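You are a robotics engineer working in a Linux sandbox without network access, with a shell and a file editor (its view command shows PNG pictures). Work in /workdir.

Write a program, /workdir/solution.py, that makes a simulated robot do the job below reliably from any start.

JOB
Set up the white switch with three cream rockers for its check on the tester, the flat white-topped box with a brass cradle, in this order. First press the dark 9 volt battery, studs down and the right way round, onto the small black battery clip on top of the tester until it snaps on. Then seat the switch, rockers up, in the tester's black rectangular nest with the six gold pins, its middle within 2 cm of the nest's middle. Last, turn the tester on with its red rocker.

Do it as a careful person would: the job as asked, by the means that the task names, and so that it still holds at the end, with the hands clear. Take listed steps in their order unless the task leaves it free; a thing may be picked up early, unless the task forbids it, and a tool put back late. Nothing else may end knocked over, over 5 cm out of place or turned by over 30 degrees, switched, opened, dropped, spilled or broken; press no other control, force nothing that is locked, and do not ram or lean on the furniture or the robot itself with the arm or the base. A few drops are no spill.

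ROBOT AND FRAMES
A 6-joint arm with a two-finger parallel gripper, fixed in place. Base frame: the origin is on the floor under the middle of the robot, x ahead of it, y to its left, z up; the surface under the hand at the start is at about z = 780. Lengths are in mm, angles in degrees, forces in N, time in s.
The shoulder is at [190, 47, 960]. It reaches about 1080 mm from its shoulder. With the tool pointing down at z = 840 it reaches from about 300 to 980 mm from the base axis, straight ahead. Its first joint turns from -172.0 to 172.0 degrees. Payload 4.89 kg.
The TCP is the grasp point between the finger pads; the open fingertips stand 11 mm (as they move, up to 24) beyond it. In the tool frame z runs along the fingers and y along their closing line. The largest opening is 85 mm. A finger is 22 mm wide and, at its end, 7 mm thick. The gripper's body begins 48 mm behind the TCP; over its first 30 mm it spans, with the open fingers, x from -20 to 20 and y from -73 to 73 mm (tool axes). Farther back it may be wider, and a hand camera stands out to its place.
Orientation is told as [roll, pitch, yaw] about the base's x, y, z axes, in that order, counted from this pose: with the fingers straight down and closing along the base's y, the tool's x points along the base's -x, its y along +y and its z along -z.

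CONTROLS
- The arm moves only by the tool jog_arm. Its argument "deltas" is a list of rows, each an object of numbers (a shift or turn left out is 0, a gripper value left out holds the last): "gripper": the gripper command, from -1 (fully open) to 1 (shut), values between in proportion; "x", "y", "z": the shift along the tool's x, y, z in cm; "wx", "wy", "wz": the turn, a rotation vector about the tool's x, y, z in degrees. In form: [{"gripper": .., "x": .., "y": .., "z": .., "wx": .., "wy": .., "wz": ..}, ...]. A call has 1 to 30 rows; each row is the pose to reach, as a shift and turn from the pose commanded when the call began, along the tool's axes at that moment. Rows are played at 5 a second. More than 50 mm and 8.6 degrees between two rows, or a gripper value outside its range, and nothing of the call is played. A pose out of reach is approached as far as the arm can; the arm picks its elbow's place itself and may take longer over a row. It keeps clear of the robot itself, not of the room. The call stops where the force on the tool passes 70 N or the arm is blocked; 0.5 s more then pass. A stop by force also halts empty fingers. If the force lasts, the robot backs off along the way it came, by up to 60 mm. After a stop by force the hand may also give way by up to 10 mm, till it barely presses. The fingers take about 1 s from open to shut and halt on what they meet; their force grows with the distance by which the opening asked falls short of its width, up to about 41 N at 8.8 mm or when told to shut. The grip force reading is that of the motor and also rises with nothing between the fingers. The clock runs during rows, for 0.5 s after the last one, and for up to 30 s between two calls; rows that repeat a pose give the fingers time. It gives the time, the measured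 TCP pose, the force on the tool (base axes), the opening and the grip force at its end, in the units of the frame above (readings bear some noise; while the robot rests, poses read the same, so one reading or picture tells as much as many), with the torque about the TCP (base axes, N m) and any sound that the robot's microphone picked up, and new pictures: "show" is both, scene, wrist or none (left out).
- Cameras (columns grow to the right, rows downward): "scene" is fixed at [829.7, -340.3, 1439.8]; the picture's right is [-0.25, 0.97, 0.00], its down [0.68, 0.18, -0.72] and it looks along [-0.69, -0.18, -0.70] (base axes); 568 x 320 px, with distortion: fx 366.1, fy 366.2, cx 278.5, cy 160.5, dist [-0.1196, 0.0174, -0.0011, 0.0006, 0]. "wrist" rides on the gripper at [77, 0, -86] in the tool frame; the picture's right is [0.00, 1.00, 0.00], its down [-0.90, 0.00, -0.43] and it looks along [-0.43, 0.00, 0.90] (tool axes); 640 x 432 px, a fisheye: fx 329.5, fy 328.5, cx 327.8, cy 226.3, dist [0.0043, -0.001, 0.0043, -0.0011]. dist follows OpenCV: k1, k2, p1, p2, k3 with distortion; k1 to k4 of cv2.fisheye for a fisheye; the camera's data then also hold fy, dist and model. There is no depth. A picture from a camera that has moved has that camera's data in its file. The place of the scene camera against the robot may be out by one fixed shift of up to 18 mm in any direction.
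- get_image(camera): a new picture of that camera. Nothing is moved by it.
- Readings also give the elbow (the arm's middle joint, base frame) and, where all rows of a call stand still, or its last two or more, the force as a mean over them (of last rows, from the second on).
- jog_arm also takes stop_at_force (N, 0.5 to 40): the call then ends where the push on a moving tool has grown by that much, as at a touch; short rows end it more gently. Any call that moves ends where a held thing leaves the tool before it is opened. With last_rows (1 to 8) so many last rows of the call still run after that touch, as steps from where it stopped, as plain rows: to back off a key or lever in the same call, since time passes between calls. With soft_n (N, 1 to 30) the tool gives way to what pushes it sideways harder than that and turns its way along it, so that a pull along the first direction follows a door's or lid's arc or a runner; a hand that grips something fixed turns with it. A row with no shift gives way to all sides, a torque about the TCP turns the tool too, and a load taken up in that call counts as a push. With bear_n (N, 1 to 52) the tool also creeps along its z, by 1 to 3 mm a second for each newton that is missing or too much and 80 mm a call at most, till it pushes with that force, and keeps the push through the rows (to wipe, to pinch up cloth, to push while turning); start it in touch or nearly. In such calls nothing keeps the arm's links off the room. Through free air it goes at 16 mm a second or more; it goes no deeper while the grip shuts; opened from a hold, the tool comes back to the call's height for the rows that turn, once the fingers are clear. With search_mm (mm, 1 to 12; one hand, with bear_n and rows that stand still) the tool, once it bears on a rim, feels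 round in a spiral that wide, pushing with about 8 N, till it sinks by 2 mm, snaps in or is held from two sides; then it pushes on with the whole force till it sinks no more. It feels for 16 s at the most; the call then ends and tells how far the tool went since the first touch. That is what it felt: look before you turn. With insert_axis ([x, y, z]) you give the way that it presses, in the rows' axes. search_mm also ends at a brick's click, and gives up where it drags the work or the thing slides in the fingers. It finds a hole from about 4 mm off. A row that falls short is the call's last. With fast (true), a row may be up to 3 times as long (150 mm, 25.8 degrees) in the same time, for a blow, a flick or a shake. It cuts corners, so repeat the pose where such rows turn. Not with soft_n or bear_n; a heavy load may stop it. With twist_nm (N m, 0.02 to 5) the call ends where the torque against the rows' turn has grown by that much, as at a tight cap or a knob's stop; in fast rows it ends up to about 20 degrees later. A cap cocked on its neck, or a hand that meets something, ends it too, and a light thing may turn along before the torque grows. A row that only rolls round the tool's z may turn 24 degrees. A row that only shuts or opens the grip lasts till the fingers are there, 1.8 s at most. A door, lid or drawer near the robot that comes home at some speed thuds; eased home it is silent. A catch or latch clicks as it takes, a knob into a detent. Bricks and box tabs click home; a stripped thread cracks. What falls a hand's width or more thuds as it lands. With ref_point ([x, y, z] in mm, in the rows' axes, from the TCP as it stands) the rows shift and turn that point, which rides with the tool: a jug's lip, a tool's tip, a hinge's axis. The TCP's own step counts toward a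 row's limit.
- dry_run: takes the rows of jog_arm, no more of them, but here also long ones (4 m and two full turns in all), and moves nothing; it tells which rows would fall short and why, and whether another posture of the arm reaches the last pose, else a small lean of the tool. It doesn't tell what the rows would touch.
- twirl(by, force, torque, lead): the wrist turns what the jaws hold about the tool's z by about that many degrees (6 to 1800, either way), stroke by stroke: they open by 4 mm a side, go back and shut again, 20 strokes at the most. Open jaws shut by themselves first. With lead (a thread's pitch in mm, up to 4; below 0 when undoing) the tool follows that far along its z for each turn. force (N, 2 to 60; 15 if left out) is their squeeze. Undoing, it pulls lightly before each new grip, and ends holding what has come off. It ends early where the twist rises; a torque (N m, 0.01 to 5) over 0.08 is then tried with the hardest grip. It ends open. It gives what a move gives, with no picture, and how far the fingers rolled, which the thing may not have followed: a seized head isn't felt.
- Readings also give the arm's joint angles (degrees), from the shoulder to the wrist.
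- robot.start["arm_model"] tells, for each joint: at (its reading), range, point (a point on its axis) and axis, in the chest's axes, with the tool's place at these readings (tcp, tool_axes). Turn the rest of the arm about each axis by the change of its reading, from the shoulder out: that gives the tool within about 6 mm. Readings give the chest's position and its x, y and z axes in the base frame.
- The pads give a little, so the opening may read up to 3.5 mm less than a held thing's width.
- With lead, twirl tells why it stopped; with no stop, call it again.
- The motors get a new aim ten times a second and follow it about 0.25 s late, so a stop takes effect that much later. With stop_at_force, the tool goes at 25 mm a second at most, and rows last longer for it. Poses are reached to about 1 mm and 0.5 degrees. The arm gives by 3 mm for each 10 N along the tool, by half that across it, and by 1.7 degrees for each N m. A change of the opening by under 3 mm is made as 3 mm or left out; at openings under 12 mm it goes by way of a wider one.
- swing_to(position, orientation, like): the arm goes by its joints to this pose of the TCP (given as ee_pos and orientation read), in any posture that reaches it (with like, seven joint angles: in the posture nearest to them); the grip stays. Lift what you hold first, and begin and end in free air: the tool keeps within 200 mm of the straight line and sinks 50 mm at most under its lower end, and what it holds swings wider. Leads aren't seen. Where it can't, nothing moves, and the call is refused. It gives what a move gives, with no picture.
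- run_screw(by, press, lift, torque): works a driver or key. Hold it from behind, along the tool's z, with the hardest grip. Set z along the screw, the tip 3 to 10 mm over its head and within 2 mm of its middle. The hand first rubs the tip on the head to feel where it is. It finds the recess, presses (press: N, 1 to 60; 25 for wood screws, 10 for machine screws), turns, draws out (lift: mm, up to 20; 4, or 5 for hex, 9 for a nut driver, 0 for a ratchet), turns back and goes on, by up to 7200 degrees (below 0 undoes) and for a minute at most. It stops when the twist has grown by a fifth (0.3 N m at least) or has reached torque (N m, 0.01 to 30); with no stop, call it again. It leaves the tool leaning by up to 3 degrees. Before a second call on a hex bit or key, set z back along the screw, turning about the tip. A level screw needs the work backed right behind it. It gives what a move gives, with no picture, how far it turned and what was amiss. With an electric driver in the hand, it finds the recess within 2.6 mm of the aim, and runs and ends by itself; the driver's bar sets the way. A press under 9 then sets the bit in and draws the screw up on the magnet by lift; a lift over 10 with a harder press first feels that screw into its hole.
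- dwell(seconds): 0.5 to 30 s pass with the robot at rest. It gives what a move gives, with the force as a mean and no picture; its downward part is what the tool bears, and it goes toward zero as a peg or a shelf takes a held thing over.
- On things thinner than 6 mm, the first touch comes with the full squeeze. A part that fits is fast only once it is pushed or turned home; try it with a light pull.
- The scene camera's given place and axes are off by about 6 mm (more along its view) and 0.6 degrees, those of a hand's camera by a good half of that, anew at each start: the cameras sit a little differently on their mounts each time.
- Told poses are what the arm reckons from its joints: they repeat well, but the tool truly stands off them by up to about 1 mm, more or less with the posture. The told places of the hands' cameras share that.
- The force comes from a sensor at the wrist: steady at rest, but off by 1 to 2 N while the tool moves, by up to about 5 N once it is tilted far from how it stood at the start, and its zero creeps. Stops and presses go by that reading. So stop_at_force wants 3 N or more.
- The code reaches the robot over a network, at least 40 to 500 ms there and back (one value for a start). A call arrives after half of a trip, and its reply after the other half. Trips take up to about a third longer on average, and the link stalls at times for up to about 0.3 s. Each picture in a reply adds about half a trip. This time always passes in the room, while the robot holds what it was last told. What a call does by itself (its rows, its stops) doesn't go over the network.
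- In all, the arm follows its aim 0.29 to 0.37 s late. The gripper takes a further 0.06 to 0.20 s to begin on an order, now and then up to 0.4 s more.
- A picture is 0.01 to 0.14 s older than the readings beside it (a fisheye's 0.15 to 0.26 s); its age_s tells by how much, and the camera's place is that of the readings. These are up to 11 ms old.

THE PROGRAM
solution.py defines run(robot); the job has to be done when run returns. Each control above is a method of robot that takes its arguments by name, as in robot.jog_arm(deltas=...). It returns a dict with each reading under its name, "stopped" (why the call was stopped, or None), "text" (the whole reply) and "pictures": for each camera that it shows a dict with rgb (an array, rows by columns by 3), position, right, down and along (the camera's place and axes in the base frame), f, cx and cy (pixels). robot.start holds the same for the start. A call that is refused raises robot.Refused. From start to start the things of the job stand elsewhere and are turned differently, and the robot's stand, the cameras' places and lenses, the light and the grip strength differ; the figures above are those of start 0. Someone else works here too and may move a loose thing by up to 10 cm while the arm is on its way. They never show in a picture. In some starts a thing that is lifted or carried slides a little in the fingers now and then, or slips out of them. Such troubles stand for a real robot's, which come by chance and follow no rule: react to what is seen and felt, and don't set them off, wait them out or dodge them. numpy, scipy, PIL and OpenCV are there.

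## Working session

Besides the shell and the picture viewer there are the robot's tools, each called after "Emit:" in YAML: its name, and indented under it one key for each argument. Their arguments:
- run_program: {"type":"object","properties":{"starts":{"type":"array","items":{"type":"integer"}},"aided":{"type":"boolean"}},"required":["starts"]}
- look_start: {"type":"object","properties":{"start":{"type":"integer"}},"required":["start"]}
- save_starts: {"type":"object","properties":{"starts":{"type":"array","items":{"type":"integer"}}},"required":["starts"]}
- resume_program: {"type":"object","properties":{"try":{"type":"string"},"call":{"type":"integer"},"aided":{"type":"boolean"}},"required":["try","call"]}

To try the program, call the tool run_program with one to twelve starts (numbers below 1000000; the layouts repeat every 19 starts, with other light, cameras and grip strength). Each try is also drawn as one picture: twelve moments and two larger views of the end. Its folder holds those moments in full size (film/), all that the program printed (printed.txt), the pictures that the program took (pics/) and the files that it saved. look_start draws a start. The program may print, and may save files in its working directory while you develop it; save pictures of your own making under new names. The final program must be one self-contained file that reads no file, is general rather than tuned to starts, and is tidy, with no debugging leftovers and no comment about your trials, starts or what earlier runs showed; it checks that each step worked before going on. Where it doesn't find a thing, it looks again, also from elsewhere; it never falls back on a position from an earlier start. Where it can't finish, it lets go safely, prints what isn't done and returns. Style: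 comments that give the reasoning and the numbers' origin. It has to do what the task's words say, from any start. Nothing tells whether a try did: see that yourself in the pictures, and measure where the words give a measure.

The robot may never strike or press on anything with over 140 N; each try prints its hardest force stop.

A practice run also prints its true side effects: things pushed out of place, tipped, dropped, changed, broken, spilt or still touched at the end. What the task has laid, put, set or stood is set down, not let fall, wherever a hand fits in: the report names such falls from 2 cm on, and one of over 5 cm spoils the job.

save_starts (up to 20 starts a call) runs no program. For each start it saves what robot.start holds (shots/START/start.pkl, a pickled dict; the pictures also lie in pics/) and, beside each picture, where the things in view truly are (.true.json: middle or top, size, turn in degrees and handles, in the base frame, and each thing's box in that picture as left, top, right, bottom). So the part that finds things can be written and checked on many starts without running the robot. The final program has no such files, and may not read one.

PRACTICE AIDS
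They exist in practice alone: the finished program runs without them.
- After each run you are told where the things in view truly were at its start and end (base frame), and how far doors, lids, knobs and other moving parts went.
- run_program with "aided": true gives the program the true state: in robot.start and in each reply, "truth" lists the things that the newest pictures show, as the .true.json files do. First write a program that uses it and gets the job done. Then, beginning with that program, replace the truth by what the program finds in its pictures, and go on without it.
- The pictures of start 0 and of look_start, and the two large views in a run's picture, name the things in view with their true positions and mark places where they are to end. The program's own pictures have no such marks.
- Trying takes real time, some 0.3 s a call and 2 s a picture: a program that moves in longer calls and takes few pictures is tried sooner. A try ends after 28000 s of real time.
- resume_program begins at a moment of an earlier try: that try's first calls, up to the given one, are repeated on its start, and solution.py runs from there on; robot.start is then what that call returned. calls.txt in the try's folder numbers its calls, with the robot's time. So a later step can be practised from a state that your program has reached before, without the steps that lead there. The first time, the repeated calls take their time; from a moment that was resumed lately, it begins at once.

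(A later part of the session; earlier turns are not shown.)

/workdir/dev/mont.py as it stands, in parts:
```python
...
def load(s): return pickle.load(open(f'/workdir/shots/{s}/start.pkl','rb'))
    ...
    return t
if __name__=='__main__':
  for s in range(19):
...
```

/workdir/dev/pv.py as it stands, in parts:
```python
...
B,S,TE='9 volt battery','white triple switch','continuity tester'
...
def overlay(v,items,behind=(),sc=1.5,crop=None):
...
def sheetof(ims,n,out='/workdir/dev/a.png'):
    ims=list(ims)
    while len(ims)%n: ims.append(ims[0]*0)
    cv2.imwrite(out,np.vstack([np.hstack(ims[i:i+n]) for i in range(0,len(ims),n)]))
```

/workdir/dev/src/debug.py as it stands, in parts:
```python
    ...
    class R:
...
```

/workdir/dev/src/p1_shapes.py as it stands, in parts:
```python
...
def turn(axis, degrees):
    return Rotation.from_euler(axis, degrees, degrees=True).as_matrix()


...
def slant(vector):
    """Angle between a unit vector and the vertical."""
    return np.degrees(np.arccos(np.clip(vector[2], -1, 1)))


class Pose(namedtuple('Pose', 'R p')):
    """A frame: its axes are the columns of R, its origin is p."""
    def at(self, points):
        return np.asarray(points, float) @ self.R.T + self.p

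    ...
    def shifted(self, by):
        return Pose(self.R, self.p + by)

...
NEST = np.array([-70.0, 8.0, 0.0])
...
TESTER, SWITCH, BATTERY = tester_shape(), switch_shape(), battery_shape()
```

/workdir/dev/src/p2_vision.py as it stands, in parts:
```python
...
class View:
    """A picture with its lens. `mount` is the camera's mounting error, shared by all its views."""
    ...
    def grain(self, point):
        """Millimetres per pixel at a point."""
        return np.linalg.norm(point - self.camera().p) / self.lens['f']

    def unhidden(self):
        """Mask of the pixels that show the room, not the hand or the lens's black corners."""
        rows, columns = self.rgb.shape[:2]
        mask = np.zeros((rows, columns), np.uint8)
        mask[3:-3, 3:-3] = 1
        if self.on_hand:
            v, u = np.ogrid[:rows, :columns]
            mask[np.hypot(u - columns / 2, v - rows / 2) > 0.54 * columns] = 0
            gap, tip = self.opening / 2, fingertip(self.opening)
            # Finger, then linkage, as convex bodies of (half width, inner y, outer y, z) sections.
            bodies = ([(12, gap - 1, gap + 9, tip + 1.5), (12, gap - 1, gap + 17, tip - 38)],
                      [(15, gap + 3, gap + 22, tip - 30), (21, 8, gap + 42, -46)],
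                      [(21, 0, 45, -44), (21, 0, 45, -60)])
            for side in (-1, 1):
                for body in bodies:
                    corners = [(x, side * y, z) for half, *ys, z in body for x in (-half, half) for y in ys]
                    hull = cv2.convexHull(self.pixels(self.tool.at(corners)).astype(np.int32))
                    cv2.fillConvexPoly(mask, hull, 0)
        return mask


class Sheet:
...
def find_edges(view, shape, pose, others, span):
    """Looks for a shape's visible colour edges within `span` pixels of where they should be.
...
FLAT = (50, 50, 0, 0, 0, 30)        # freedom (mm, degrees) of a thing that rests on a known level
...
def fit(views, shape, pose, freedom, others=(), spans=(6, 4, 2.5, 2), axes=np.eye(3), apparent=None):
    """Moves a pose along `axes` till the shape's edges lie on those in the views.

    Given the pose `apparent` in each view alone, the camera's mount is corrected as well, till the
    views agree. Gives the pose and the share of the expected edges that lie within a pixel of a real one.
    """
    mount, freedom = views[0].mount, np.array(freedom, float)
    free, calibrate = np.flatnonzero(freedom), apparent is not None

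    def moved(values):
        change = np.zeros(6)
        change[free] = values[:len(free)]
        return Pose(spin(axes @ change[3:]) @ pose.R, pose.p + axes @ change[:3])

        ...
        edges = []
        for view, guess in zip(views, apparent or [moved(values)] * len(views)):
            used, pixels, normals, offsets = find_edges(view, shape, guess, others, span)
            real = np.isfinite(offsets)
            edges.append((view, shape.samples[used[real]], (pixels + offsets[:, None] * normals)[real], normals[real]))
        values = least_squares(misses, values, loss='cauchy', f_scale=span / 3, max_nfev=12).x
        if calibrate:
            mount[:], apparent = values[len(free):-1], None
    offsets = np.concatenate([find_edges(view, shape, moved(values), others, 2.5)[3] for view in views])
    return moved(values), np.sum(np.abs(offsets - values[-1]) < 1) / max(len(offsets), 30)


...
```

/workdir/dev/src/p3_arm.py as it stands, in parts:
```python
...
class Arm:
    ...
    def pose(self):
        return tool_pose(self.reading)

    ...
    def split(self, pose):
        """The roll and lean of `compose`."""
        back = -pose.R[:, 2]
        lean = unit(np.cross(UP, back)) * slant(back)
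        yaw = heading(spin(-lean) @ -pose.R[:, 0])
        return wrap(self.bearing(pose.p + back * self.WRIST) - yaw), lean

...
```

```bash
cd /workdir/dev && cat src/p5_job.py
```

```text
# ---------------------------------------------------------------- the job

class Unfinished(Exception):
    """The job can't be carried on."""


Plan = namedtuple('Plan', 'grip goal height')       # height: of the thing's origin on its way
SPREAD = 10.0                       # the fingers come and go this much wider than what they take


def distinct(found, apart):
    """The best of each cluster of (score, pose), best first."""
    kept = []
    for score, pose in sorted(found, key=lambda item: -item[0]):
        if all(np.linalg.norm((pose.p - other.p)[:2]) > apart for _, other in kept):
            kept.append((score, pose))
    return kept


def yaws(attitude, step, period=180):
    return [turn('z', yaw) @ attitude for yaw in np.arange(0, period, step)]


class Job:
    def __init__(self, robot):
        self.robot, self.arm = robot, Arm(robot)
        self.battery, self.switch = Battery(), Switch()
        self.mount = np.zeros(6)
        self.home = self.arm.pose
        self.wide_views = [View(robot.start['pictures']['scene'], robot.start, np.zeros(6)),
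                           View(robot.start['pictures']['wrist'], robot.start, self.mount)]
        self.poses = {}             # shape: where it was last seen
        self.holding = None         # the grip, while something is in the hand
        self.hitches = 0            # grips that went wrong, so that another one is tried

    @property
    def tester(self):
        return self.poses[TESTER]

    def others(self, shape):
        return [(other, pose) for other, pose in self.poses.items() if other is not shape]

    # ------------------------------------------------------------ looking

    def look(self, camera='wrist'):
        picture = self.robot.get_image(camera=camera)['pictures'][camera]
        return View(picture, self.arm.reading, self.mount if camera == 'wrist' else np.zeros(6))

    def look_at(self, point, height, roll, ahead=0.0):
        """Looks from `height` over a point, which lies `ahead` toward the camera; leans out for far ones."""
        point = np.asarray(point, float)
        sideways = np.cross(unit((point - self.arm.shoulder) * [1, 1, 0]), UP)
        for lean in np.outer(np.arange(0, 46, 5), sideways):
            pose = self.arm.compose(point + spin(lean) @ UP * height, roll, lean)
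            pose = pose.shifted(-ahead * pose.R[:, 0])
            pose = pose.shifted(UP * max(TRAVEL_HEIGHT - 15 + np.linalg.norm(lean) - pose.p[2], 0))
            if self.arm.reaches(pose):
                self.arm.travel(pose, OPEN)
                return self.look()
        return None

    def roll(self, limit=100):
        return float(np.clip(self.arm.split(self.arm.pose)[0], -limit, limit))

    def lookouts(self):
        """Batches of wide views: those at hand, then new ones from places that fan out over the bench."""
        yield self.wide_views
        middle = self.tester.p if TESTER in self.poses else self.home.p
        for swing, out in ((0, 560), (-30, 560), (0, 760), (-25, 760), (30, 560), (25, 760), (-55, 620)):
            point = self.arm.shoulder + turn('z', heading(middle - self.arm.shoulder) + swing) @ X * out
            views = [self.look_at([*point[:2], TABLE], 300, 0, ahead=40), self.look('scene')]
            yield [view for view in views if view]

    def find_tester(self):
        """Finds the tester, and with it the hand camera's mounting error: several mm, where 1 mm counts."""
        middle = np.r_[self.arm.shoulder[:2], TABLE + TESTER_HEIGHT]
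        for views in self.lookouts():
            found = survey(views[0], TESTER, yaws(np.eye(3), 10, 360), middle, 950, 5.0)
            for score, guess in distinct(found, 150)[:2]:
                # Twice, in case it was moved between the views.
                if score > 0.35 and (self.calibrate(guess) or self.calibrate(guess)):
                    return
        raise Unfinished('the tester was not found')

    def spot_tester(self, view, guess, reach, freedom):
        attitudes = [turn('z', guess.yaw + change) for change in range(-45, 46, 5)]
        found = survey(view, TESTER, attitudes, guess.p, reach, 3.0)
        if not found:
            return guess, 0.0
        return fit([view], TESTER, max(found, key=lambda item: item[0])[1], freedom, self.others(TESTER))

    def calibrate(self, guess):
        # Turning the hand shows the camera's shift, and changing the height tells that from its tilt.
        views, apparent = [], []
        for height, roll, aim in ((280, -110, 0), (130, -20, 0.5 * NEST), (200, 70, 0), (90, 140, 0.6 * CLIP)):
            view = self.look_at(guess.at(np.zeros(3) + aim), height, roll, ahead=30)
            pose, support = self.spot_tester(view, guess, 110, (50, 50, 10, 1, 1, 10)) if view else (None, 0)
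            if support < 0.45:
                return False
            views.append(view)
            apparent.append(pose)
            guess = Pose(turn('z', pose.yaw), np.r_[pose.p[:2], guess.p[2]])
        pose, support = fit(views, TESTER, guess, FLAT, spans=(9, 3, 2, 2), apparent=apparent)
        if support < 0.65 or min(fit([view], TESTER, pose, FLAT, spans=())[1] for view in views) < 0.5:
            self.mount[:] = 0
            return False
        self.poses[TESTER] = pose
        self.wide_views = self.wide_views[:1] + views[::2]
        return True

    def track_tester(self, view):
        """Follows the tester, which is loose, in a view; tells whether it was seen."""
        pose, support = fit([view], TESTER, self.tester, FLAT, self.others(TESTER))
        if support < 0.6:
            pose, support = max((pose, support), self.spot_tester(view, self.tester, 130, FLAT), key=lambda item: item[1])
        if support >= 0.5:
            change = pose @ self.tester.inverse()
            for shape, other in self.others(TESTER):
                if other.p[2] > self.tester.p[2] and TESTER.distance(self.tester.local([other.p]))[0] < 32:
                    self.poses[shape] = change @ other      # what stands on it goes along
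            self.poses[TESTER] = pose
        return support >= 0.5

    def look_at_tester(self, aim):
        for height in (130, 280):
            view = self.look_at(self.tester.at(aim), height, self.roll(160), ahead=20)
            if view and self.track_tester(view):
                return view
        raise Unfinished('the tester is out of sight')

    def candidates(self, thing, view, middle, radius, rests):
        """Places in a view where a thing may rest, on the bench or on the tester."""
        found, others = [], self.others(thing.shape)
        for attitude, height in rests:
            attitudes = yaws(attitude, 15)
            found += survey(view, thing.shape, attitudes, np.r_[middle[:2], TABLE + height], radius, thing.cell, others)
            if radius < 300 and np.linalg.norm((middle - self.tester.p)[:2]) < radius + 130:
                for level in (0, 15):       # on its top, or on the nest or in the cradle
                    above = survey(view, thing.shape, attitudes, np.r_[middle[:2], self.tester.p[2] + level + height],
                                   radius, thing.cell, others, WHITE)
                    found += [item for item in above if (np.abs(self.tester.local(item[1].p)[:2]) < [125, 85]).all()]
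        return found

    def judge(self, thing, views, guesses):
        """Fits guesses to two views; gives the best pose that really is the thing, or None."""
        others, fits = self.others(thing.shape), []
        for guess in guesses:
            pose = fit(views[:1], thing.shape, guess, (10, 10, 3, 5, 5, 10), others, spans=(4, 2.5))[0]
            fits.append(fit(views, thing.shape, pose, LOOSE, others, spans=(12, 6, 3, 2)))
        for pose, support in sorted(fits, key=lambda item: -item[1])[:3]:
            pose = thing.confirm(views, pose) if support > 0.5 else None
            if pose is None or pose.at(thing.shape.corners)[:, 2].min() < TABLE - 5:
                continue
            # What is within 5 degrees of resting on a face does rest on it.
            axis = np.argmax(np.abs(pose.R[2]))
            up = pose.R[:, axis] * np.sign(pose.R[2, axis])
            if slant(up) < 5:
                pose = Pose(spin(unit(np.cross(up, UP)) * slant(up)) @ pose.R, pose.p)
            pose, support = fit(views, thing.shape, pose, (5, 5, 5, 0, 0, 5) if slant(up) < 5 else LOOSE, others, (3, 2))
            if support > 0.6:
                return pose
        return None

    def inspect(self, thing, near):
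        """Seeks a thing within 130 mm of a place, and measures it from two sides."""
        roll = self.roll()
        first = self.look_at([*near[:2], TABLE + 20], 190, roll)
        if first is None:
            return None
        if np.linalg.norm((near - self.tester.p)[:2]) < 220:
            self.track_tester(first)
        found = self.candidates(thing, first, near, 130, thing.rests)
        for score, best in distinct(found, 40)[:3]:
            second = self.look_at(best.p, 100, roll - np.copysign(80, roll)) if score > 0.3 else None
            if second is None:
                continue
            guesses = [pose for _, pose in sorted(found, key=lambda item: -item[0])
                       if np.linalg.norm((pose.p - best.p)[:2]) < 40]
            pose = self.judge(thing, [first, second], guesses[:6])
            if pose is not None:
                return pose
        return None

    def places(self, thing, near):
        if near is not None:
            yield near
        for batch, views in enumerate(self.lookouts()):
            found = [item for view in views for item in self.candidates(
                thing, view, self.arm.shoulder, 1000, thing.rests if batch else thing.rests[:1])]
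            yield from (pose.p for score, pose in distinct(found, 90)[:3] if score > 0.45)

    def find(self, thing, near=None):
        self.poses.pop(thing.shape, None)
        for place in self.places(thing, near):
            pose = self.inspect(thing, place)
            if pose is not None:
                self.poses[thing.shape] = pose
                return pose
        raise Unfinished(f'the {thing.name} was not found')

    def free_spots(self, near, room):
        """Some places near by, on bare wood with this much room round them and at an easy reach."""
        view = self.look_at([*near[:2], TABLE], 280, self.roll(), ahead=30)
        if view is None:
            return []
        sheet = Sheet(view, [*near[:2], TABLE], 260, 3.0)
        rgb, valid = sheet.photo()
        wood = cv2.medianBlur(((warmth(rgb) > 0.27) & (valid > 0)).astype(np.uint8), 3)
        clear = cv2.distanceTransform(np.pad(wood, 1), cv2.DIST_L2, 5)[1:-1:5, 1:-1:5].ravel() * sheet.cell
        points = sheet.points()[::5, ::5].reshape(-1, 3)
        out = np.linalg.norm((points - self.arm.shoulder)[:, :2], axis=1)
        merit = np.minimum(clear, 2 * room) - np.linalg.norm((points - near)[:, :2], axis=1) / 2
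        good = np.flatnonzero((clear > room) & (out > 430) & (out < 820))
        return [pose.p for _, pose in distinct([(merit[k], Pose(np.eye(3), points[k])) for k in good], 60)[:3]]

    # ------------------------------------------------------------ planning

    def clearance(self, shape, points):
        """How far points stay from the other things."""
        return min(other.distance(pose.local(points)).min() for other, pose in self.others(shape))

    def awkwardness(self, thing, tool, width):
        """A cost for a pose of the hand round a thing; infinite where it can't be taken."""
        lean = slant(-tool.R[:, 2])
        if (lean > 62 or abs(self.arm.split(tool)[0]) > self.arm.ROLL_LIMIT
                or not all(self.arm.reaches(tool.shifted(UP * rise)) for rise in (0, 85))):
            return np.inf
        fingers, body = (tool.at(points) for points in hand_points(width + SPREAD))
        fingers = np.vstack([fingers, tool.at(hand_points(width)[0])])
        room = min(self.clearance(thing.shape, fingers), self.clearance(thing.shape, body) - 5)
        # The hand's body stays above small clutter that isn't modelled.
        if room < 0.8 or fingers[:, 2].min() < TABLE + 1.8 or body[:, 2].min() < TABLE + 25:
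            return np.inf
        return 0.4 * max(4 - room, 0) + lean / 20

    def carrying_height(self, thing, pose, grip, goal):
        """The lowest height at which thing and hand pass everything, even after a slide."""
        hand, outline = np.vstack(hand_points(grip.width)), thing.shape.samples[::5]
        for rise in range(15, 110, 6):
            height = max(pose.p[2], goal.p[2]) + rise
            ends = [p.shifted(UP * (height - p.p[2])) @ grip.pose for p in (pose, goal)]
            for tool in [ends[0], *self.arm.route(*ends, step=15, angle=12)]:
                body = (tool @ grip.pose.inverse()).at(outline)
                points = np.vstack([tool.at(hand), body, body - UP * thing.sink])
                if self.clearance(thing.shape, points) < 3 or points[:, 2].min() < TABLE + 3:
                    break
            else:
                return height
        return None

    def plan(self, thing, goals, most_lean=62):
        """The easiest grip that takes a thing to one of the goals, or None."""
        pose, options = self.poses[thing.shape], []
        picks = [(grip.cost + self.awkwardness(thing, pose @ grip.pose, grip.width), grip) for grip in thing.grips]
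        for cost, grip in sorted(picks, key=lambda item: item[0])[:150]:
            roll = self.arm.split(pose @ grip.pose)[0]
            for goal in goals:
                place = goal @ grip.pose
                if np.isfinite(cost) and slant(-place.R[:, 2]) <= most_lean:
                    turning = abs(self.arm.split(place)[0] - roll) / 200
                    options.append((cost + turning + self.awkwardness(thing, place, grip.width), grip, goal))
        options = sorted((option for option in options if np.isfinite(option[0])), key=lambda option: option[0])
        skip = min(3 * self.hitches, len(options) // 2)
        for _, grip, goal in options[skip:skip + 12] + options[skip + 12::8][:20]:
            height = self.carrying_height(thing, pose, grip, goal)
            if height is not None:
                above = [p.shifted(UP * (height - p.p[2])) for p in (pose, goal)]
                if self.arm.can_follow([p @ grip.pose for p in (above[0], pose, *above, goal)]):
                    return Plan(grip, goal, height)
        return None

    def plan_rescue(self, thing):
        """For a thing that has fallen awkwardly: to bare bench, the right way up or else just clear of things."""
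        pose = self.poses[thing.shape]
        spots = self.free_spots(pose.p, np.abs(thing.shape.corners).max() + 20)
        for attitude, height in thing.rests:
            goals = [Pose(R, spot + UP * height) for spot in spots for R in yaws(attitude, 45, 360)]
            plan = self.plan(thing, goals)
            if plan:
                return plan
        raise Unfinished(f'the {thing.name} lies where the hand cannot take it')

    # ------------------------------------------------------------ handling

    def still_holds(self):
        # The pads give by up to 3.5 mm.
        if self.holding and self.arm.opening < self.holding.width - 8:
            self.holding = None
        return self.holding is not None

    def pick(self, thing, grip):
        """Takes a thing, after a last look that it is still there. Gives its pose in the hand, or None."""
        pose = self.poses[thing.shape]
        tool = pose @ grip.pose
        above = tool.shifted(UP * max(45, TRAVEL_HEIGHT - 15 - tool.p[2]))
        self.arm.travel(above, OPEN)
        now, support = fit([self.look()], thing.shape, pose, (3, 3, 0, 0, 0, 3), self.others(thing.shape))
        if support < 0.45 or np.linalg.norm(now.p - pose.p) > 4:
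            return None
        tool = now @ grip.pose
        self.arm.grip(grip.width + SPREAD)
        if self.arm.go(tool, step=5, rest=1, stop_at_force=5):
            error = self.arm.pose.local(tool.p) * [1, 0, 1]     # along y the fingers centre it
            self.arm.grip(0)
            if abs(self.arm.opening - grip.width) < 5:
                self.holding = grip
                return grip.pose.inverse().shifted(error)
            self.arm.grip(min(max(self.arm.opening, grip.width) + SPREAD, OPEN))
        self.hitches += 1
        self.arm.go(above, step=15)
        return None

    def look_in_hand(self, thing, held):
        """Measures the tester and how far the thing has slid or tipped in the fingers, in one picture."""
        view = self.look()
        pose, axes = view.tool @ held, view.tool.R
        self.poses[thing.shape] = pose
        seen = self.track_tester(view)
        others = self.others(thing.shape)
        attitudes = [spin(axes[:, 1] * pitch) @ pose.R for pitch in (-12, -6, 0, 6, 12)]
        found = [item for slide in np.arange(3, thing.sink + 8, 3)
                 for item in match(view, thing.shape, attitudes, pose.p - UP * slide, 2, 0.8, others, WHITE)]
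        guesses = [pose] + [Pose(p.R, p.p - axes[:, 1] * ((p.p - pose.p) @ axes[:, 1]))
                            for _, p in sorted(found, key=lambda item: -item[0])[:3]]
        fits = [fit([view], thing.shape, guess, (1, 0.5, 5, 0.7, 3, 0.5), others, (4, 2.5, 2), axes) for guess in guesses]
        best = max(range(len(fits)), key=lambda k: fits[k][1] + (0.08 if k == 0 else 0))
        return (view.tool.inverse() @ fits[best][0] if fits[best][1] > 0.35 else held), seen

    def release(self):
        """Opens just enough, and draws the fingers up clear."""
        self.arm.grip(min(self.arm.opening + SPREAD, OPEN))
        self.holding = None
        self.arm.go(self.arm.pose.shifted(UP * 45), step=15)

    def put_down(self):
        """Lowers what is held onto whatever is under it."""
        if self.still_holds():
            tool = self.arm.pose
            self.arm.go(tool.shifted(UP * (TABLE + 20 - tool.p[2])), step=3, stop_at_force=4)
        if self.still_holds():
            self.release()

    def set_on_tester(self, thing, held, seat):
        """Brings the held thing down into `seat`, a pose in the tester's frame; tells whether it got there."""
        for _ in range(6):
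            held, seen = self.look_in_hand(thing, held)
            place = self.tester @ seat @ held.inverse()
            hover = place.shifted(UP * thing.hover)
            off = (self.arm.pose @ held).p - (self.tester @ seat).p
            if not seen:
                self.arm.go(self.arm.pose.shifted(UP * 60), rest=2)
            elif np.linalg.norm(off[:2]) > 12:
                # The tester was moved: go over it at a height that clears the cradle.
                high = UP * (thing.sink + 30)
                if self.arm.go(self.arm.pose.shifted(UP * max(high[2] - off[2], 0))):
                    self.arm.go(place.shifted(high), step=30, rest=2)
            elif off[2] > thing.hover + 6:
                self.arm.go(hover, step=5, rest=2, stop_at_force=4)
            elif self.arm.go(hover, step=5, rest=1) and self.arm.settle(hover):
                touched = self.arm.feel_down(place, 10)
                if self.still_holds() and touched and self.arm.pose.p[2] < place.p[2] + 4:
                    return True
                if self.still_holds():      # it stands on a rim, or has slid on the way down
                    self.arm.go(self.arm.pose.shifted(UP * thing.hover), step=10, rest=2)
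            if not self.still_holds():
                break
        return False

    def move(self, thing, seats):
        """One try at bringing a thing to one of its seats on the tester, or to where that can be done.

        Gives whether the hand set it into a seat, and about where it is now.
        """
        pose = self.poses[thing.shape]
        plan = self.plan(thing, [self.tester @ seat for seat in seats], most_lean=30)
        seat = self.tester.inverse() @ plan.goal if plan else None
        plan = plan or self.plan_rescue(thing)
        held = self.pick(thing, plan.grip)
        if held is None:
            return False, pose.p
        lifted, arrived = (p.shifted(UP * (plan.height - p.p[2])) @ plan.grip.pose for p in (pose, plan.goal))
        done = False
        if self.arm.go(lifted, step=20) and self.still_holds() and self.arm.go(arrived, step=30, rest=2):
            if seat is not None:
                done = self.still_holds() and self.set_on_tester(thing, held, seat)
            elif self.still_holds() and self.arm.feel_down(plan.goal @ held.inverse(), 8) and self.still_holds():
                self.release()
                return False, plan.goal.p
        where = (self.arm.pose @ held).p
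        if done:
            self.release()
        else:
            self.arm.jog([{}] * 5)          # time for the fingers to show a loss, and for a fall to end
            self.put_down()
        return done, where

    def sits_in(self, thing, seat, sideways, upward):
        """Whether a thing was seen in its seat, either way round."""
        off = (self.tester @ seat).inverse() @ self.poses[thing.shape]
        return (np.linalg.norm(off.p[:2]) < sideways and abs(off.p[2]) < upward
                and slant(off.R[:, 2]) < 4 and abs(wrap(off.yaw, 180)) < 5)

    def touch(self, point, yaw):
        """Sets the shut fingertips on a point, with the tool at this yaw or half a turn from it."""
        poses = [Pose(turn('z', yaw + half) @ TOOL_DOWN, point + UP * fingertip(0)) for half in (0, 180)]
        roll = self.roll(180)
        pose = min(poses, key=lambda p: abs(self.arm.split(p)[0] - roll) + 1000 * (abs(self.arm.split(p)[0]) > 160))
        above = pose.shifted(UP * max(20, TRAVEL_HEIGHT - pose.p[2]))
        self.arm.travel(above, 0)
        before = self.tester
        if not self.track_tester(self.look()) or np.linalg.norm(before.at(CLIP) - self.tester.at(CLIP)) > 4:
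            return False
        pose = self.tester @ before.inverse() @ pose
        return self.arm.feel_down(pose, 6) and abs(self.arm.pose.p[2] - pose.p[2]) < 7

    def rise(self):
        tool = self.arm.pose
        self.arm.go(tool.shifted(UP * max(35, TRAVEL_HEIGHT - tool.p[2])), step=25)

    # ------------------------------------------------------------ the three steps

    def feel_top(self):
        """The tool's height with the shut fingertips on the tester's top: the datum for the battery's height."""
        for _ in range(3):
            if self.touch(self.tester.at(BARE_TOP), self.tester.yaw):
                height = self.arm.bear(5)
                self.rise()
                return height
            self.rise()
            self.look_at_tester(BARE_TOP)
        raise Unfinished('the top of the tester could not be felt')

    def press_battery(self, datum, insist):
        """Presses the battery that stands on the clip. Gives 'on', 'wrong' (way round) or 'missed'.

        Its studs can't be seen, but can be felt: its top stands 50.6 mm over the tester's with like
        studs meeting, 49.8 mm the right way round, and 48.7 mm once snapped on.
        """
        top = self.poses[BATTERY].at([0, 0, BATTERY_TOP])
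        result = 'missed'
        if self.touch(top, self.tester.yaw):
            height = self.arm.bear(5) - datum
            if height < 50.25 or insist:
                for force in (10, 17, 25, 35, 48):          # push fits take up to 45 N
                    if self.arm.heard('snap'):
                        break
                    self.arm.bear(force)
                height = self.arm.bear(5) - datum
            result = 'on' if self.arm.heard('snap') or height < 49.0 else 'wrong'
        self.rise()
        return result

    def fit_battery(self):
        battery, datum = self.battery, self.feel_top()
        seats = [Pose(turn('z', half), CLIP + UP * (49.8 - BATTERY_TOP)) for half in (0, 180)]
        wrong, placed = 0, False
        self.find(battery)
        for _ in range(20):
            wanted = seats
            # Once it has snapped it is never pulled at again: the tester would come along.
            if self.arm.heard('snap') or (placed and self.sits_in(battery, seats[0], 1.8, 4)):
                result = self.press_battery(datum, insist=wrong >= 2)
                if result == 'on':
                    return
                if result == 'missed':
                    self.look_at_tester(CLIP)
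                    self.find(battery, self.poses[BATTERY].p)
                    continue
                wrong += 1
                wanted = [min(seats, key=lambda seat: (self.tester @ seat).R[:, 0] @ self.poses[BATTERY].R[:, 0])]
            placed, where = self.move(battery, wanted)
            self.find(battery, where)
        raise Unfinished('the battery would not snap on')

    def seat_switch(self):
        seats = [Pose(turn('z', half), NEST + UP * SWITCH_HEIGHT) for half in (0, 180)]
        self.find(self.switch)
        for _ in range(14):
            # If it fell into the nest, it is taken up again and set down.
            placed, where = self.move(self.switch, seats)
            self.find(self.switch, where)
            if placed and self.sits_in(self.switch, seats[0], 4, 4):
                return
        raise Unfinished('the switch would not go into the nest')

    def switch_on(self):
        for _ in range(4):
            self.look_at_tester(ROCKER_ON_END * [0.7, 0.7, 0])
            self.arm.sounds.clear()
            # With the fingers' width across the rocker, they miss the cradle's wall.
            if self.touch(self.tester.at(ROCKER_ON_END), self.tester.yaw + 90):
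                for force in (5, 9, 14, 21, 30, 42):        # a switch takes up to 40 N
                    if not self.arm.heard('click'):
                        self.arm.bear(force)
            self.rise()
            if self.arm.heard('click'):
                return
        raise Unfinished('the red rocker did not click')

    def withdraw(self):
        self.put_down()
        self.rise()
        self.look_at(self.tester.p if TESTER in self.poses else [*self.home.p[:2], TABLE], 220, self.roll(160))


def run(robot):
    job = Job(robot)
    steps = [('find the tester', job.find_tester), ('snap the battery onto the clip', job.fit_battery),
             ('seat the switch in the nest', job.seat_switch), ('turn the tester on', job.switch_on)]
    try:
        while steps:
            steps[0][1]()
            print('Done:', steps.pop(0)[0])
    except (Unfinished, robot.Refused) as trouble:
        print(f'Stopped: {trouble}. Not done:', '; '.join(name for name, _ in steps))
    job.withdraw()
```

```bash
cd /workdir/dev && cat src/debug.py pv.py
```

```text
# ======== DEBUG (dev only)
import pickle as _pk, time as _time, traceback as _tb
np.set_printoptions(precision=1, suppress=True, linewidth=200)
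_out = open('dbg.txt', 'w'); _S = dict(job=None, K={}, n=0, depth=0); _views = []
_N = {BATTERY: '9 volt battery', SWITCH: 'white triple switch', TESTER: 'continuity tester'}
def _P(*a): print('%5.1f' % _S['job'].arm.reading['clock'], ' ' * _S['depth'], *a, file=_out, flush=True)
def _f(x):
    if isinstance(x, Pose): return f'<{x.p} y{x.yaw:.1f} t{slant(x.R[:, 2]):.1f}>'
    if isinstance(x, Plan): return f'Plan(w{x.grip.width} tcp{x.grip.pose.p} a{x.grip.pose.R[:,2]} goal{_f(x.goal)} h{x.height:.0f})'
    if isinstance(x, (Battery, Switch)): return x.name
    if isinstance(x, View): return f'view{getattr(x, "n", "")}'
    if isinstance(x, Grip): return f'grip{x.width}'
    if isinstance(x, (tuple, list)): return '(' + ','.join(_f(y) for y in x[:3]) + ')'
    if isinstance(x, float): return '%.2f' % x
    return str(x)
def _truth(shape):
    t = _S['K'].get(_N[shape])
    return '' if t is None else f"TRUE {t['centre']} y{t['yaw']} t{t['tilt']} {t['foot_top_z']}"
def _wrap(cls, name, extra=None):
    old = getattr(cls, name)
    def new(self, *a, **k):
        _S['depth'] += 1; t = _time.process_time()
        try: r = old(self, *a, **k)
        finally: _S['depth'] -= 1
        _P(name, *[_f(x) for x in a if not isinstance(x, list)], '->', _f(r), extra(self, a, r) if extra else '', '[%.1fs]' % (_time.process_time() - t) if _time.process_time() - t > 1.5 else '')
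        return r
    setattr(cls, name, new)
_oi = Job.__init__
def _init(self, robot):
    _S['job'] = self; _oi(self, robot)
    for t in robot.start.get('truth', []): _S['K'][t['name']] = t
    og = robot.get_image
    class R:
        Refused = robot.Refused; start = robot.start
        def __getattr__(s, n): return getattr(robot, n)
        def get_image(s, **k):
            r = og(**k)
            for t in r.get('truth', []): _S['K'][t['name']] = t
            return r
    self.robot = R()
Job.__init__ = _init
_ol = Job.look
def _look(self, camera='wrist'):
    v = _ol(self, camera); v.n = len(_views)
    _views.append(dict(pic={**v.lens, 'rgb': cv2.imencode('.png', v.rgb)[1]}, reading={k: self.arm.reading[k] for k in ('ee_pos', 'orientation', 'gripper_width', 'clock')}, mount=v.mount,
                       poses={_N[s]: (p.R, p.p) for s, p in self.poses.items()}, truth={n: _S['K'].get(n) for n in _N.values()}))
    return v
Job.look = _look
_oj = Arm.jog
def _jog(self, rows, **o):
    r = _oj(self, rows, **o); d = self.reading
    if d['stopped'] or d.get('heard') or 'out of reach' in d['text'] or 'bear_n' in o:
        _P('   jog', o, d['ee_pos'], 'F', d.get('mean force', d['wrist_force']), 'w', d['gripper_width'], 'HEARD ' + str(d['heard']) if d.get('heard') else '', (d['stopped'] or '')[:60], 'SHORT' if 'out of reach' in d['text'] else '')
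    return r
Arm.jog = _jog
_wrap(Job, 'calibrate', lambda s, a, r: f"{np.round(s.mount, 2).tolist()} {_f(s.poses.get(TESTER))} {_truth(TESTER)}")
_wrap(Job, 'find', lambda s, a, r: _truth(a[0].shape))
_wrap(Job, 'inspect', lambda s, a, r: f'v{len(_views) - 1}')
_wrap(Job, 'track_tester', lambda s, a, r: _f(s.tester))
_wrap(Job, 'look_in_hand', lambda s, a, r: f"v{len(_views) - 1} world {_f(s.arm.pose @ r[0])} {_truth(a[0].shape)}")
_wrap(Job, 'pick', lambda s, a, r: f"w{s.arm.opening} f{s.arm.reading['finger_force']}")
for _n in ('plan', 'free_spots', 'set_on_tester', 'move', 'feel_top', 'press_battery', 'touch', 'switch_on', 'sits_in', 'put_down'): _wrap(Job, _n)
_of = fit
_oj2 = Job.judge
def _judge(self, thing, views, guesses):
    global fit
    sup = []
    def f2(v, *a, **k):
        r = _of(v, *a, **k)
        if len(v) > 1: sup.append(round(float(r[1]), 2))
        return r
    fit = f2
    try: r = _oj2(self, thing, views, guesses)
    finally: fit = _of
    _P('  judge', sup, _f(r)); return r
Job.judge = _judge
_run = run
def run(robot):
    try: (globals().get('experiment') or _run)(robot)
    except Exception: _P(_tb.format_exc()); raise
    finally: _pk.dump(_views, open('views.pkl', 'wb'))
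import pickle, time, numpy as np, cv2, glob
exec(open('/workdir/dev/src/p1_shapes.py').read()+open('/workdir/dev/src/p2_vision.py').read())
np.set_printoptions(precision=1,suppress=True,linewidth=160)
def logs(run): return pickle.load(open(f'/workdir/runs/{run}/log.pkl','rb'))
B,S,TE='9 volt battery','white triple switch','continuity tester'
def dataset(run):
    L=logs(run); m=np.zeros(6); V=[]; K={}
    for n,r,l in L:
        for t in r.get('truth',[]): K.setdefault(t['name'],t)
        if n=='start': V.append(('scene',View(r['pictures']['scene'],l,np.zeros(6))))
        V.append((n,View(r['pictures']['wrist'],l,m)))
    return V,K,m
def tpose(K,n):
    t=K[n]; return Pose(turn('z',t['yaw']),np.array([*t['centre'][:2],{B:TABLE+BATTERY_FOOT,S:TABLE+SWITCH_HEIGHT,TE:816}[n]]))
def overlay(v,items,behind=(),sc=1.5,crop=None):
    im=v.rgb[...,::-1].copy(); c=v.clear; im[c==0]=im[c==0]//2+np.array([90,0,0],np.uint8)
    im=cv2.resize(im,None,fx=sc,fy=sc,interpolation=cv2.INTER_CUBIC)
    for sh,p in items:
        u,px,n,o=find_edges(v,sh,p,behind,2.5)
        for q,k in zip(px,o): cv2.circle(im,tuple(((q+.5)*sc-.5).round().astype(int)),1,(0,255,0) if abs(k)<1 else (0,0,255),-1)
    if crop:
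        u,w=((v.pixels(items[-1][1].p)+.5)*sc).astype(int); im=cv2.copyMakeBorder(im,*[crop]*4,0); u=np.clip(u,0,im.shape[1]-2*crop); w=np.clip(w,0,im.shape[0]-2*crop); im=im[w:w+2*crop,u:u+2*crop]
    return im
def sheetof(ims,n,out='/workdir/dev/a.png'):
    ims=list(ims)
    while len(ims)%n: ims.append(ims[0]*0)
    cv2.imwrite(out,np.vstack([np.hstack(ims[i:i+n]) for i in range(0,len(ims),n)]))
```

```bash
cd /workdir/dev && cat > w1.py <<'EOF'
from pv import *
import sys
def loadviews(run):
    out=[]
    for d in pickle.load(open(f'/workdir/runs/{run}/views.pkl','rb')):
        pic={**d['pic'],'rgb':cv2.imdecode(d['pic']['rgb'],1)}
        v=View(pic,d['reading'],d['mount']); v.poses={{B:BATTERY,S:SWITCH,TE:TESTER}[n]:Pose(*p) for n,p in d['poses'].items()}; v.truth=d['truth']; v.clock=d['reading']['clock']
        out.append(v)
    return out
if __name__=='__main__':
    V=loadviews(sys.argv[1]); ids=[int(a) for a in sys.argv[2].split(',')]
    sc=float(sys.argv[3]) if len(sys.argv)>3 else 1
    sheetof([cv2.putText(cv2.resize(V[i].rgb[...,::-1],(int(640*sc),int(432*sc))),str(i),(10,25),0,0.8,(0,0,255),2) for i in ids],int(sys.argv[4]) if len(sys.argv)>4 else 2)
EOF
python w1.py 013_start1 22,23,24,26 1; grep -n "look_in_hand\|track_tester" ../runs/013_start1/dbg.txt | tail -32 | cut -c1-260
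```

```text
35:122.9    look_in_hand battery <[-0.2  0.2 12.7] y-90.0 t179.1> -> (<[-0.4  0.2 12.8] y-89.9 t179.8>,True) v15 world <[ 434.7 -491.7  854.1] y-113.7 t0.5> TRUE [434.0, -492.0, 854.0] y66.0 t0 [830.0, 877.0] 
39:132.8    track_tester view16 -> True <[ 437.5 -588.7  816. ] y66.4 t0.0> 
44:142.8    track_tester view18 -> True <[ 437.3 -587.7  816. ] y66.1 t0.0> 
58:194.6     track_tester view22 -> False <[ 437.3 -587.7  816. ] y66.1 t0.0> [1.5s]
59:194.6    look_in_hand switch <[-25.7   0.    2.3] y90.0 t180.0> -> (<[-23.5  -0.4   7.4] y91.0 t167.8>,False) v22 world <[ 398.2 -648.2  873.6] y65.6 t11.9> TRUE [401.0, -649.0, 868.0] y-113.0 t0 [855.0, 880.0] [1.9s]
60:198.2     track_tester view23 -> True <[ 437.3 -588.8  816. ] y66.2 t0.0> 
61:198.2    look_in_hand switch <[-23.5  -0.4   7.4] y91.0 t167.8> -> (<[-23.5  -0.4   7.4] y91.0 t167.8>,True) v23 world <[ 398.2 -648.   933.7] y65.5 t11.9> TRUE [401.0, -648.0, 928.0] y-113.0 t0 [915.0, 940.0] 
62:203.3     track_tester view24 -> False <[ 437.3 -588.8  816. ] y66.2 t0.0> [3.3s]
63:203.3    look_in_hand switch <[-23.5  -0.4   7.4] y91.0 t167.8> -> (<[-23.5  -0.4   7.4] y91.0 t167.8>,False) v24 world <[ 401.3 -649.8  858.9] y65.9 t0.3> TRUE [405.0, -651.0, 854.0] y-113.0 t12 [831.0, 876.0] [3.7s]
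64:208.8     track_tester view25 -> True <[ 437.1 -588.8  816. ] y66.1 t0.0> [1.6s]
65:208.8    look_in_hand switch <[-23.5  -0.4   7.4] y91.0 t167.8> -> (<[-23.5  -0.4   7.4] y91.0 t167.8>,True) v25 world <[ 401.2 -649.8  918.6] y65.9 t0.3> TRUE [405.0, -651.0, 913.0] y-113.0 t12 [890.0, 936.0] [2.1s]
66:214.8     track_tester view26 -> False <[ 437.1 -588.8  816. ] y66.1 t0.0> [3.0s]
67:214.8    look_in_hand switch <[-23.5  -0.4   7.4] y91.0 t167.8> -> (<[-23.5  -0.4   7.4] y91.0 t167.8>,False) v26 world <[ 401.9 -649.2  858.3] y66.4 t0.3> TRUE [406.0, -650.0, 853.0] y-112.0 t12 [830.0, 875.0] [3.4s]
68:219.9     track_tester view27 -> True <[ 437.  -588.8  816. ] y66.2 t0.0> [1.7s]
69:219.9    look_in_hand switch <[-23.5  -0.4   7.4] y91.0 t167.8> -> (<[-23.5  -0.4   7.4] y91.0 t167.8>,True) v27 world <[ 401.9 -649.2  918.9] y66.4 t0.3> TRUE [406.0, -650.0, 914.0] y-112.0 t12 [891.0, 936.0] [2.1s]
74:234.4    track_tester view28 -> True <[ 437.4 -588.5  816. ] y65.9 t0.0> 
84:325.0    track_tester view43 -> True <[ 437.4 -589.3  816. ] y66.0 t0.0> 
90:347.8     track_tester view46 -> True <[ 437.4 -588.8  816. ] y66.2 t0.0> 
91:347.8    look_in_hand switch <[26.5  0.   2.2] y90.0 t180.0> -> (<[27.7  0.1  1.1] y90.4 t176.7>,True) v46 world <[ 400.1 -648.6  881.3] y65.6 t3.5> TRUE [400.0, -648.0, 868.0] y-114.0 t2 [854.0, 882.0] 
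92:350.5     track_tester view47 -> True <[ 436.9 -589.2  816. ] y66.0 t0.0> 
93:350.5    look_in_hand switch <[27.7  0.1  1.1] y90.4 t176.7> -> (<[27.7  0.1  1.5] y90.2 t176.6>,True) v47 world <[ 401.9 -650.2  858.3] y66.3 t0.6> TRUE [403.0, -651.0, 846.0] y-114.0 t2 [831.0, 860.0] 
95:356.6     track_tester view48 -> True <[ 437.1 -588.8  816. ] y66.1 t0.0> 
96:356.6    look_in_hand switch <[27.7  0.1  1.5] y90.2 t176.6> -> (<[27.7  0.1  1.6] y90.3 t176.4>,True) v48 world <[ 400.8 -650.   868.2] y66.2 t0.3> TRUE [401.0, -650.0, 856.0] y-113.0 t1 [842.0, 869.0] 
97:358.8     track_tester view49 -> True <[ 437.2 -589.1  816. ] y66.1 t0.0> 
98:358.8    look_in_hand switch <[27.7  0.1  1.6] y90.3 t176.4> -> (<[27.6  0.   1.4] y90.3 t176.4>,True) v49 world <[ 402.4 -650.   858.3] y66.3 t0.4> TRUE [403.0, -650.0, 846.0] y-114.0 t2 [831.0, 860.0] 
100:364.9     track_tester view50 -> True <[ 437.2 -588.8  816. ] y66.2 t0.0> 
101:364.9    look_in_hand switch <[27.6  0.   1.4] y90.3 t176.4> -> (<[27.5  0.1  1.2] y90.3 t176.5>,True) v50 world <[ 401.6 -649.6  868.2] y65.8 t0.5> TRUE [402.0, -650.0, 855.0] y-114.0 t1 [842.0, 869.0] 
102:367.1     track_tester view51 -> True <[ 437. -589.  816.] y66.1 t0.0> 
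103:367.1    look_in_hand switch <[27.5  0.1  1.2] y90.3 t176.5> -> (<[27.6  0.3  1.4] y90.3 t176.6>,True) v51 world <[ 401.6 -650.1  858.2] y66.4 t0.5> TRUE [402.0, -651.0, 846.0] y-113.0 t2 [831.0, 860.0] 
107:378.0    track_tester view52 -> True <[ 437.2 -588.4  816. ] y66.0 t0.0> 
112:388.6   track_tester view54 -> True <[ 437.9 -588.1  816. ] y66.2 t0.0> 
113:392.0    track_tester view55 -> True <[ 437.3 -588.   816. ] y66.1 t0.0> 
```

View /workdir/dev/a.png

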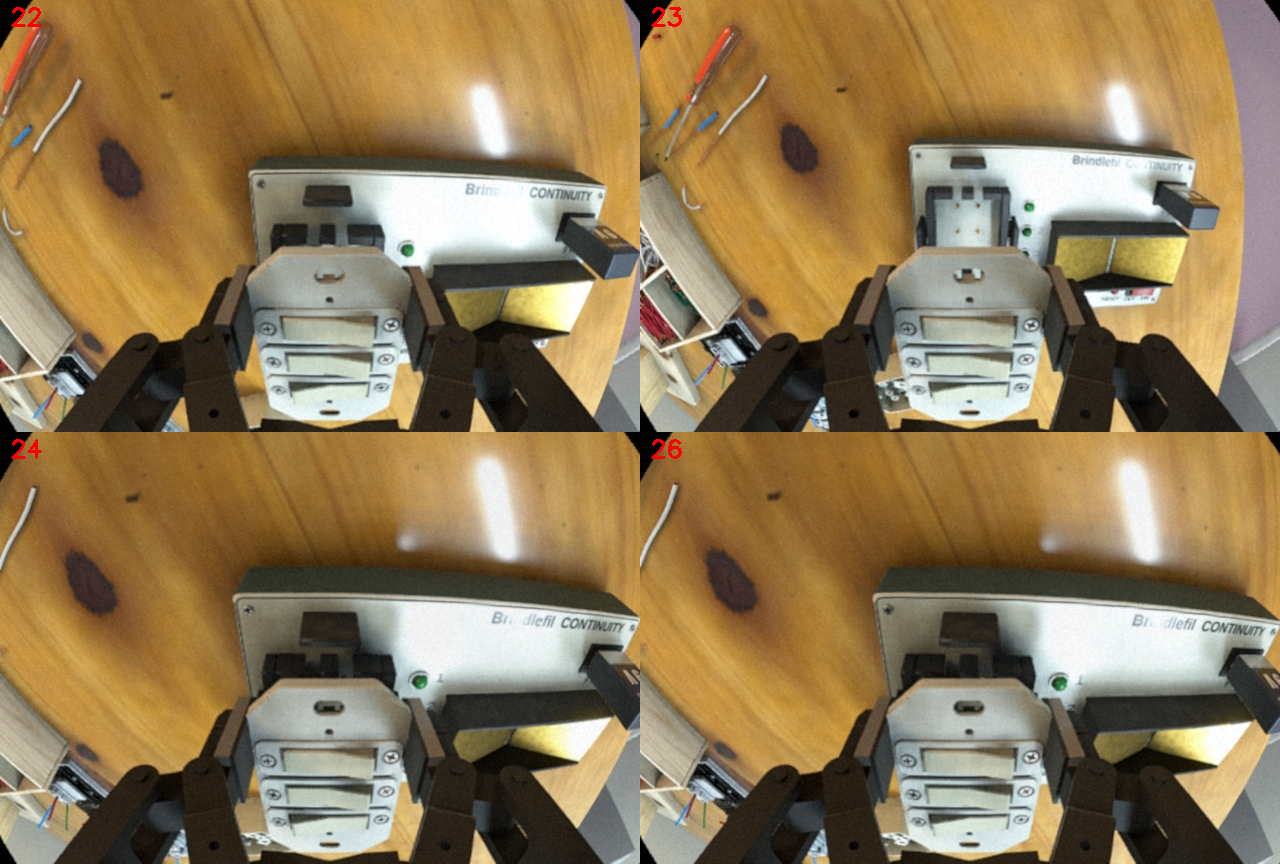

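```bash
cd /workdir/dev && cat > w2.py <<'EOF'
from w1 import *
V=loadviews('013_start1')
held=Pose(turn('z',90)@turn('x',180),np.array([-25.7,0,2.3]))
print(held.yaw, slant(held.R[:,2]))
ims=[]
for i in (23,24):
    v=V[i]; p=v.tool@held
    ims.append(overlay(v,[(SWITCH,p)],[(TESTER,v.poses[TESTER])],sc=3.0,crop=330))
for i in (22,24):
    v=V[i]; p=v.tool@held
    im=overlay(v,[(TESTER,v.poses[TESTER])],[(SWITCH,p),(BATTERY,v.poses[BATTERY])],sc=1.5)
    ims.append(cv2.copyMakeBorder(im[:,300:],0,12,0,0,0))
sheetof(ims,2)
EOF
python w2.py
```

```text
89.99999999999999 180.0
```

View /workdir/dev/a.png

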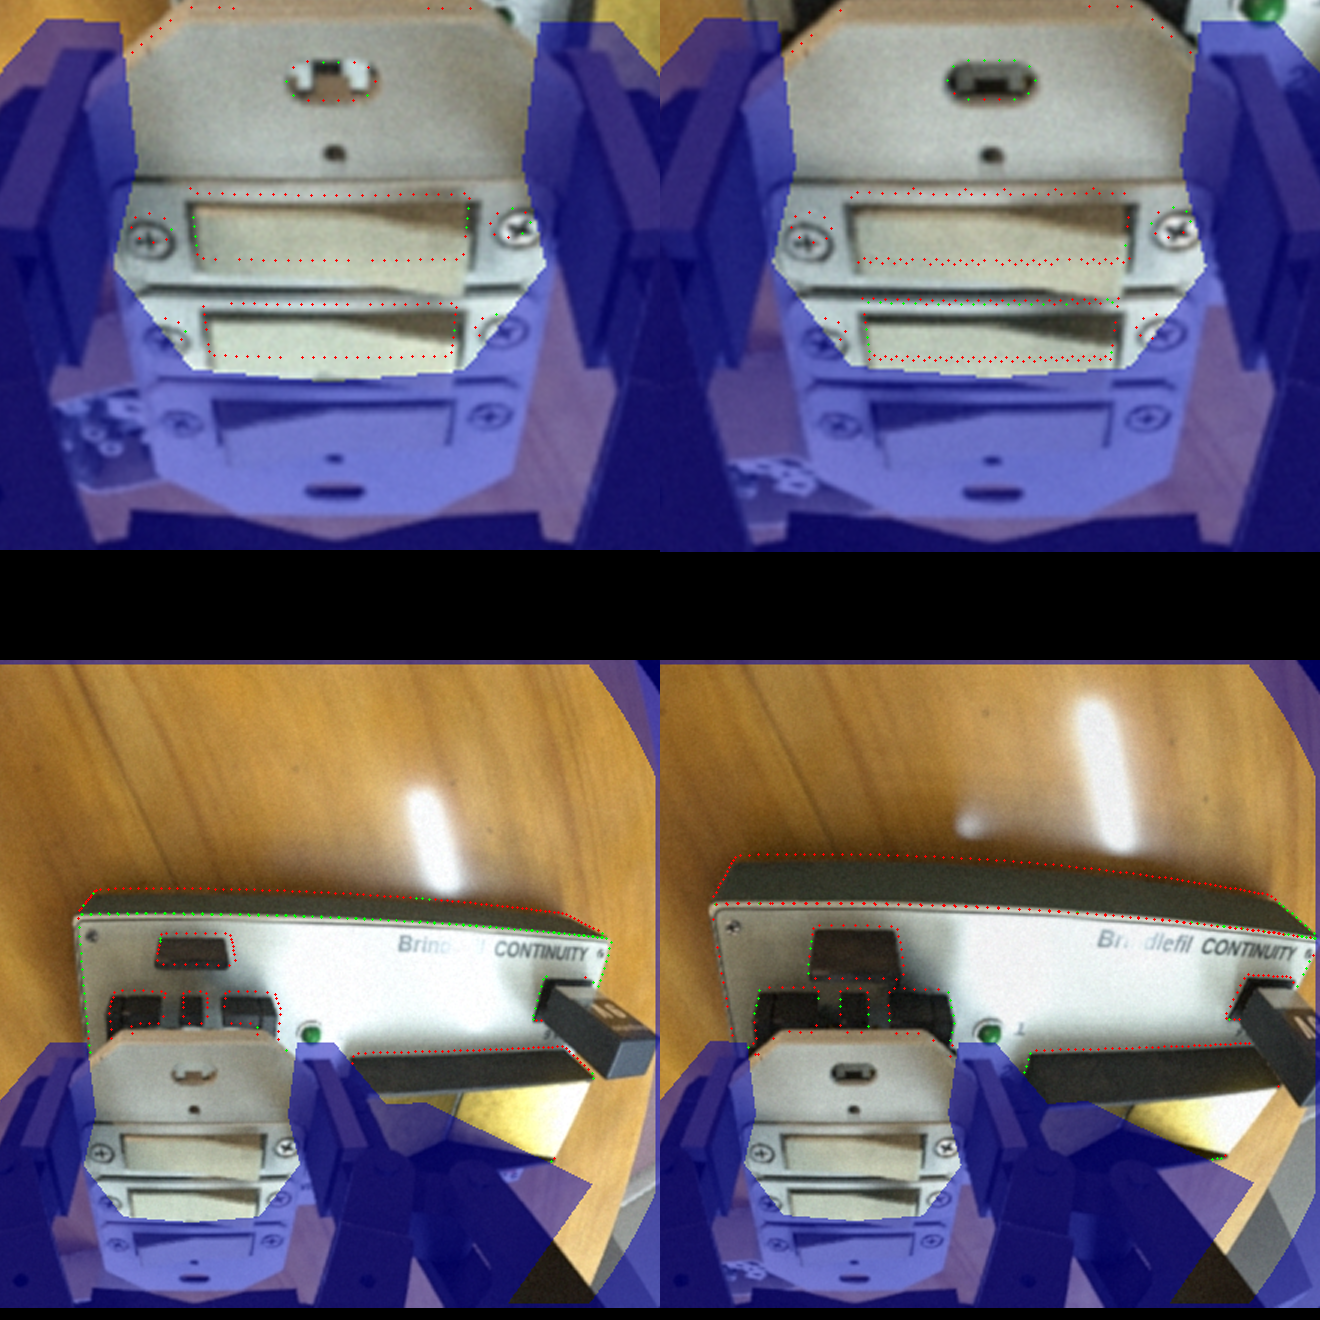

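```bash
cd /workdir/dev && python - <<'EOF'
import re
p='src/p2_vision.py'; s=open(p).read()
s=s.replace("""                      [(15, gap + 3, gap + 22, tip - 30), (21, 8, gap + 42, -46)],
                      [(21, 0, 45, -44), (21, 0, 45, -60)])""","""                      [(14, gap + 5, gap + 22, tip - 30), (20, 14 + 0.2 * gap, gap + 36, -48)],
                      [(20, 0, 45, -49), (20, 0, 45, -60)])""")
s=s.replace("""    offsets = np.concatenate([find_edges(view, shape, moved(values), others, 2.5)[3] for view in views])
    return moved(values), np.sum(np.abs(offsets - values[-1]) < 1) / max(len(offsets), 30)
""","""    pose, hits = moved(values), []
    for view in views:
        slack = np.clip(0.6 / view.grain(pose.p), 1, 2)     # the shapes are true to about 0.6 mm
        hits += list(np.abs(find_edges(view, shape, pose, others, slack + 1.5)[3] - values[-1]) < slack)
    return pose, np.sum(hits) / max(len(hits), 30)
""").replace("that lie within a pixel of a real one.","that lie on a real one.")
open(p,'w').write(s)
EOF
cat > w3.py <<'EOF'
from w1 import *
V=loadviews('013_start1')
print([(i,round(v.opening)) for i,v in enumerate(V) if v.opening<80])
held=Pose(turn('z',90)@turn('x',180),np.array([-25.7,0,2.3]))
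for i in list(range(22,28))+list(range(46,52)):
    v=V[i]; h=held if i<40 else held.shifted([52.2,0,0]); p=v.tool@h
    t=time.time(); r=fit([v],TESTER,v.poses[TESTER],FLAT,[(SWITCH,p),(BATTERY,v.poses[BATTERY])])
    print(i,r[0].p,round(r[0].yaw,1),round(r[1],2),r[0].at(NEST),round(time.time()-t,2))
sheetof([overlay(V[i],[],sc=0.8) for i in (3,15,23,16)],2)
EOF
python w3.py
```

```text
[(4, 0), (8, 26), (9, 26), (12, 0), (14, 26), (15, 26), (18, 0), (22, 58), (23, 58), (24, 58), (25, 58), (26, 58), (27, 58), (46, 58), (47, 58), (48, 58), (49, 58), (50, 58), (51, 58), (55, 0)]
22 [ 437.1 -589.   816. ] 66.2 0.49 [ 401.5 -649.8  816. ] 0.03
23 [ 437.3 -588.8  816. ] 66.2 0.68 [ 401.7 -649.6  816. ] 0.03
24 [ 437.  -588.8  816. ] 66.1 0.45 [ 401.4 -649.5  816. ] 0.03
25 [ 437.1 -588.8  816. ] 66.1 0.58 [ 401.4 -649.6  816. ] 0.03
26 [ 436.8 -588.9  816. ] 66.1 0.42 [ 401.1 -649.6  816. ] 0.03
27 [ 437.  -588.8  816. ] 66.2 0.6 [ 401.4 -649.6  816. ] 0.03
46 [ 437.4 -588.8  816. ] 66.2 0.88 [ 401.8 -649.6  816. ] 0.03
47 [ 436.9 -589.2  816. ] 66.1 0.83 [ 401.2 -649.9  816. ] 0.03
48 [ 437.  -588.9  816. ] 66.1 0.84 [ 401.4 -649.7  816. ] 0.02
49 [ 437.2 -589.2  816. ] 66.1 0.81 [ 401.5 -649.9  816. ] 0.03
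50 [ 437.2 -588.7  816. ] 66.1 0.84 [ 401.6 -649.5  816. ] 0.03
51 [ 437.  -588.9  816. ] 66.1 0.81 [ 401.4 -649.7  816. ] 0.03
```

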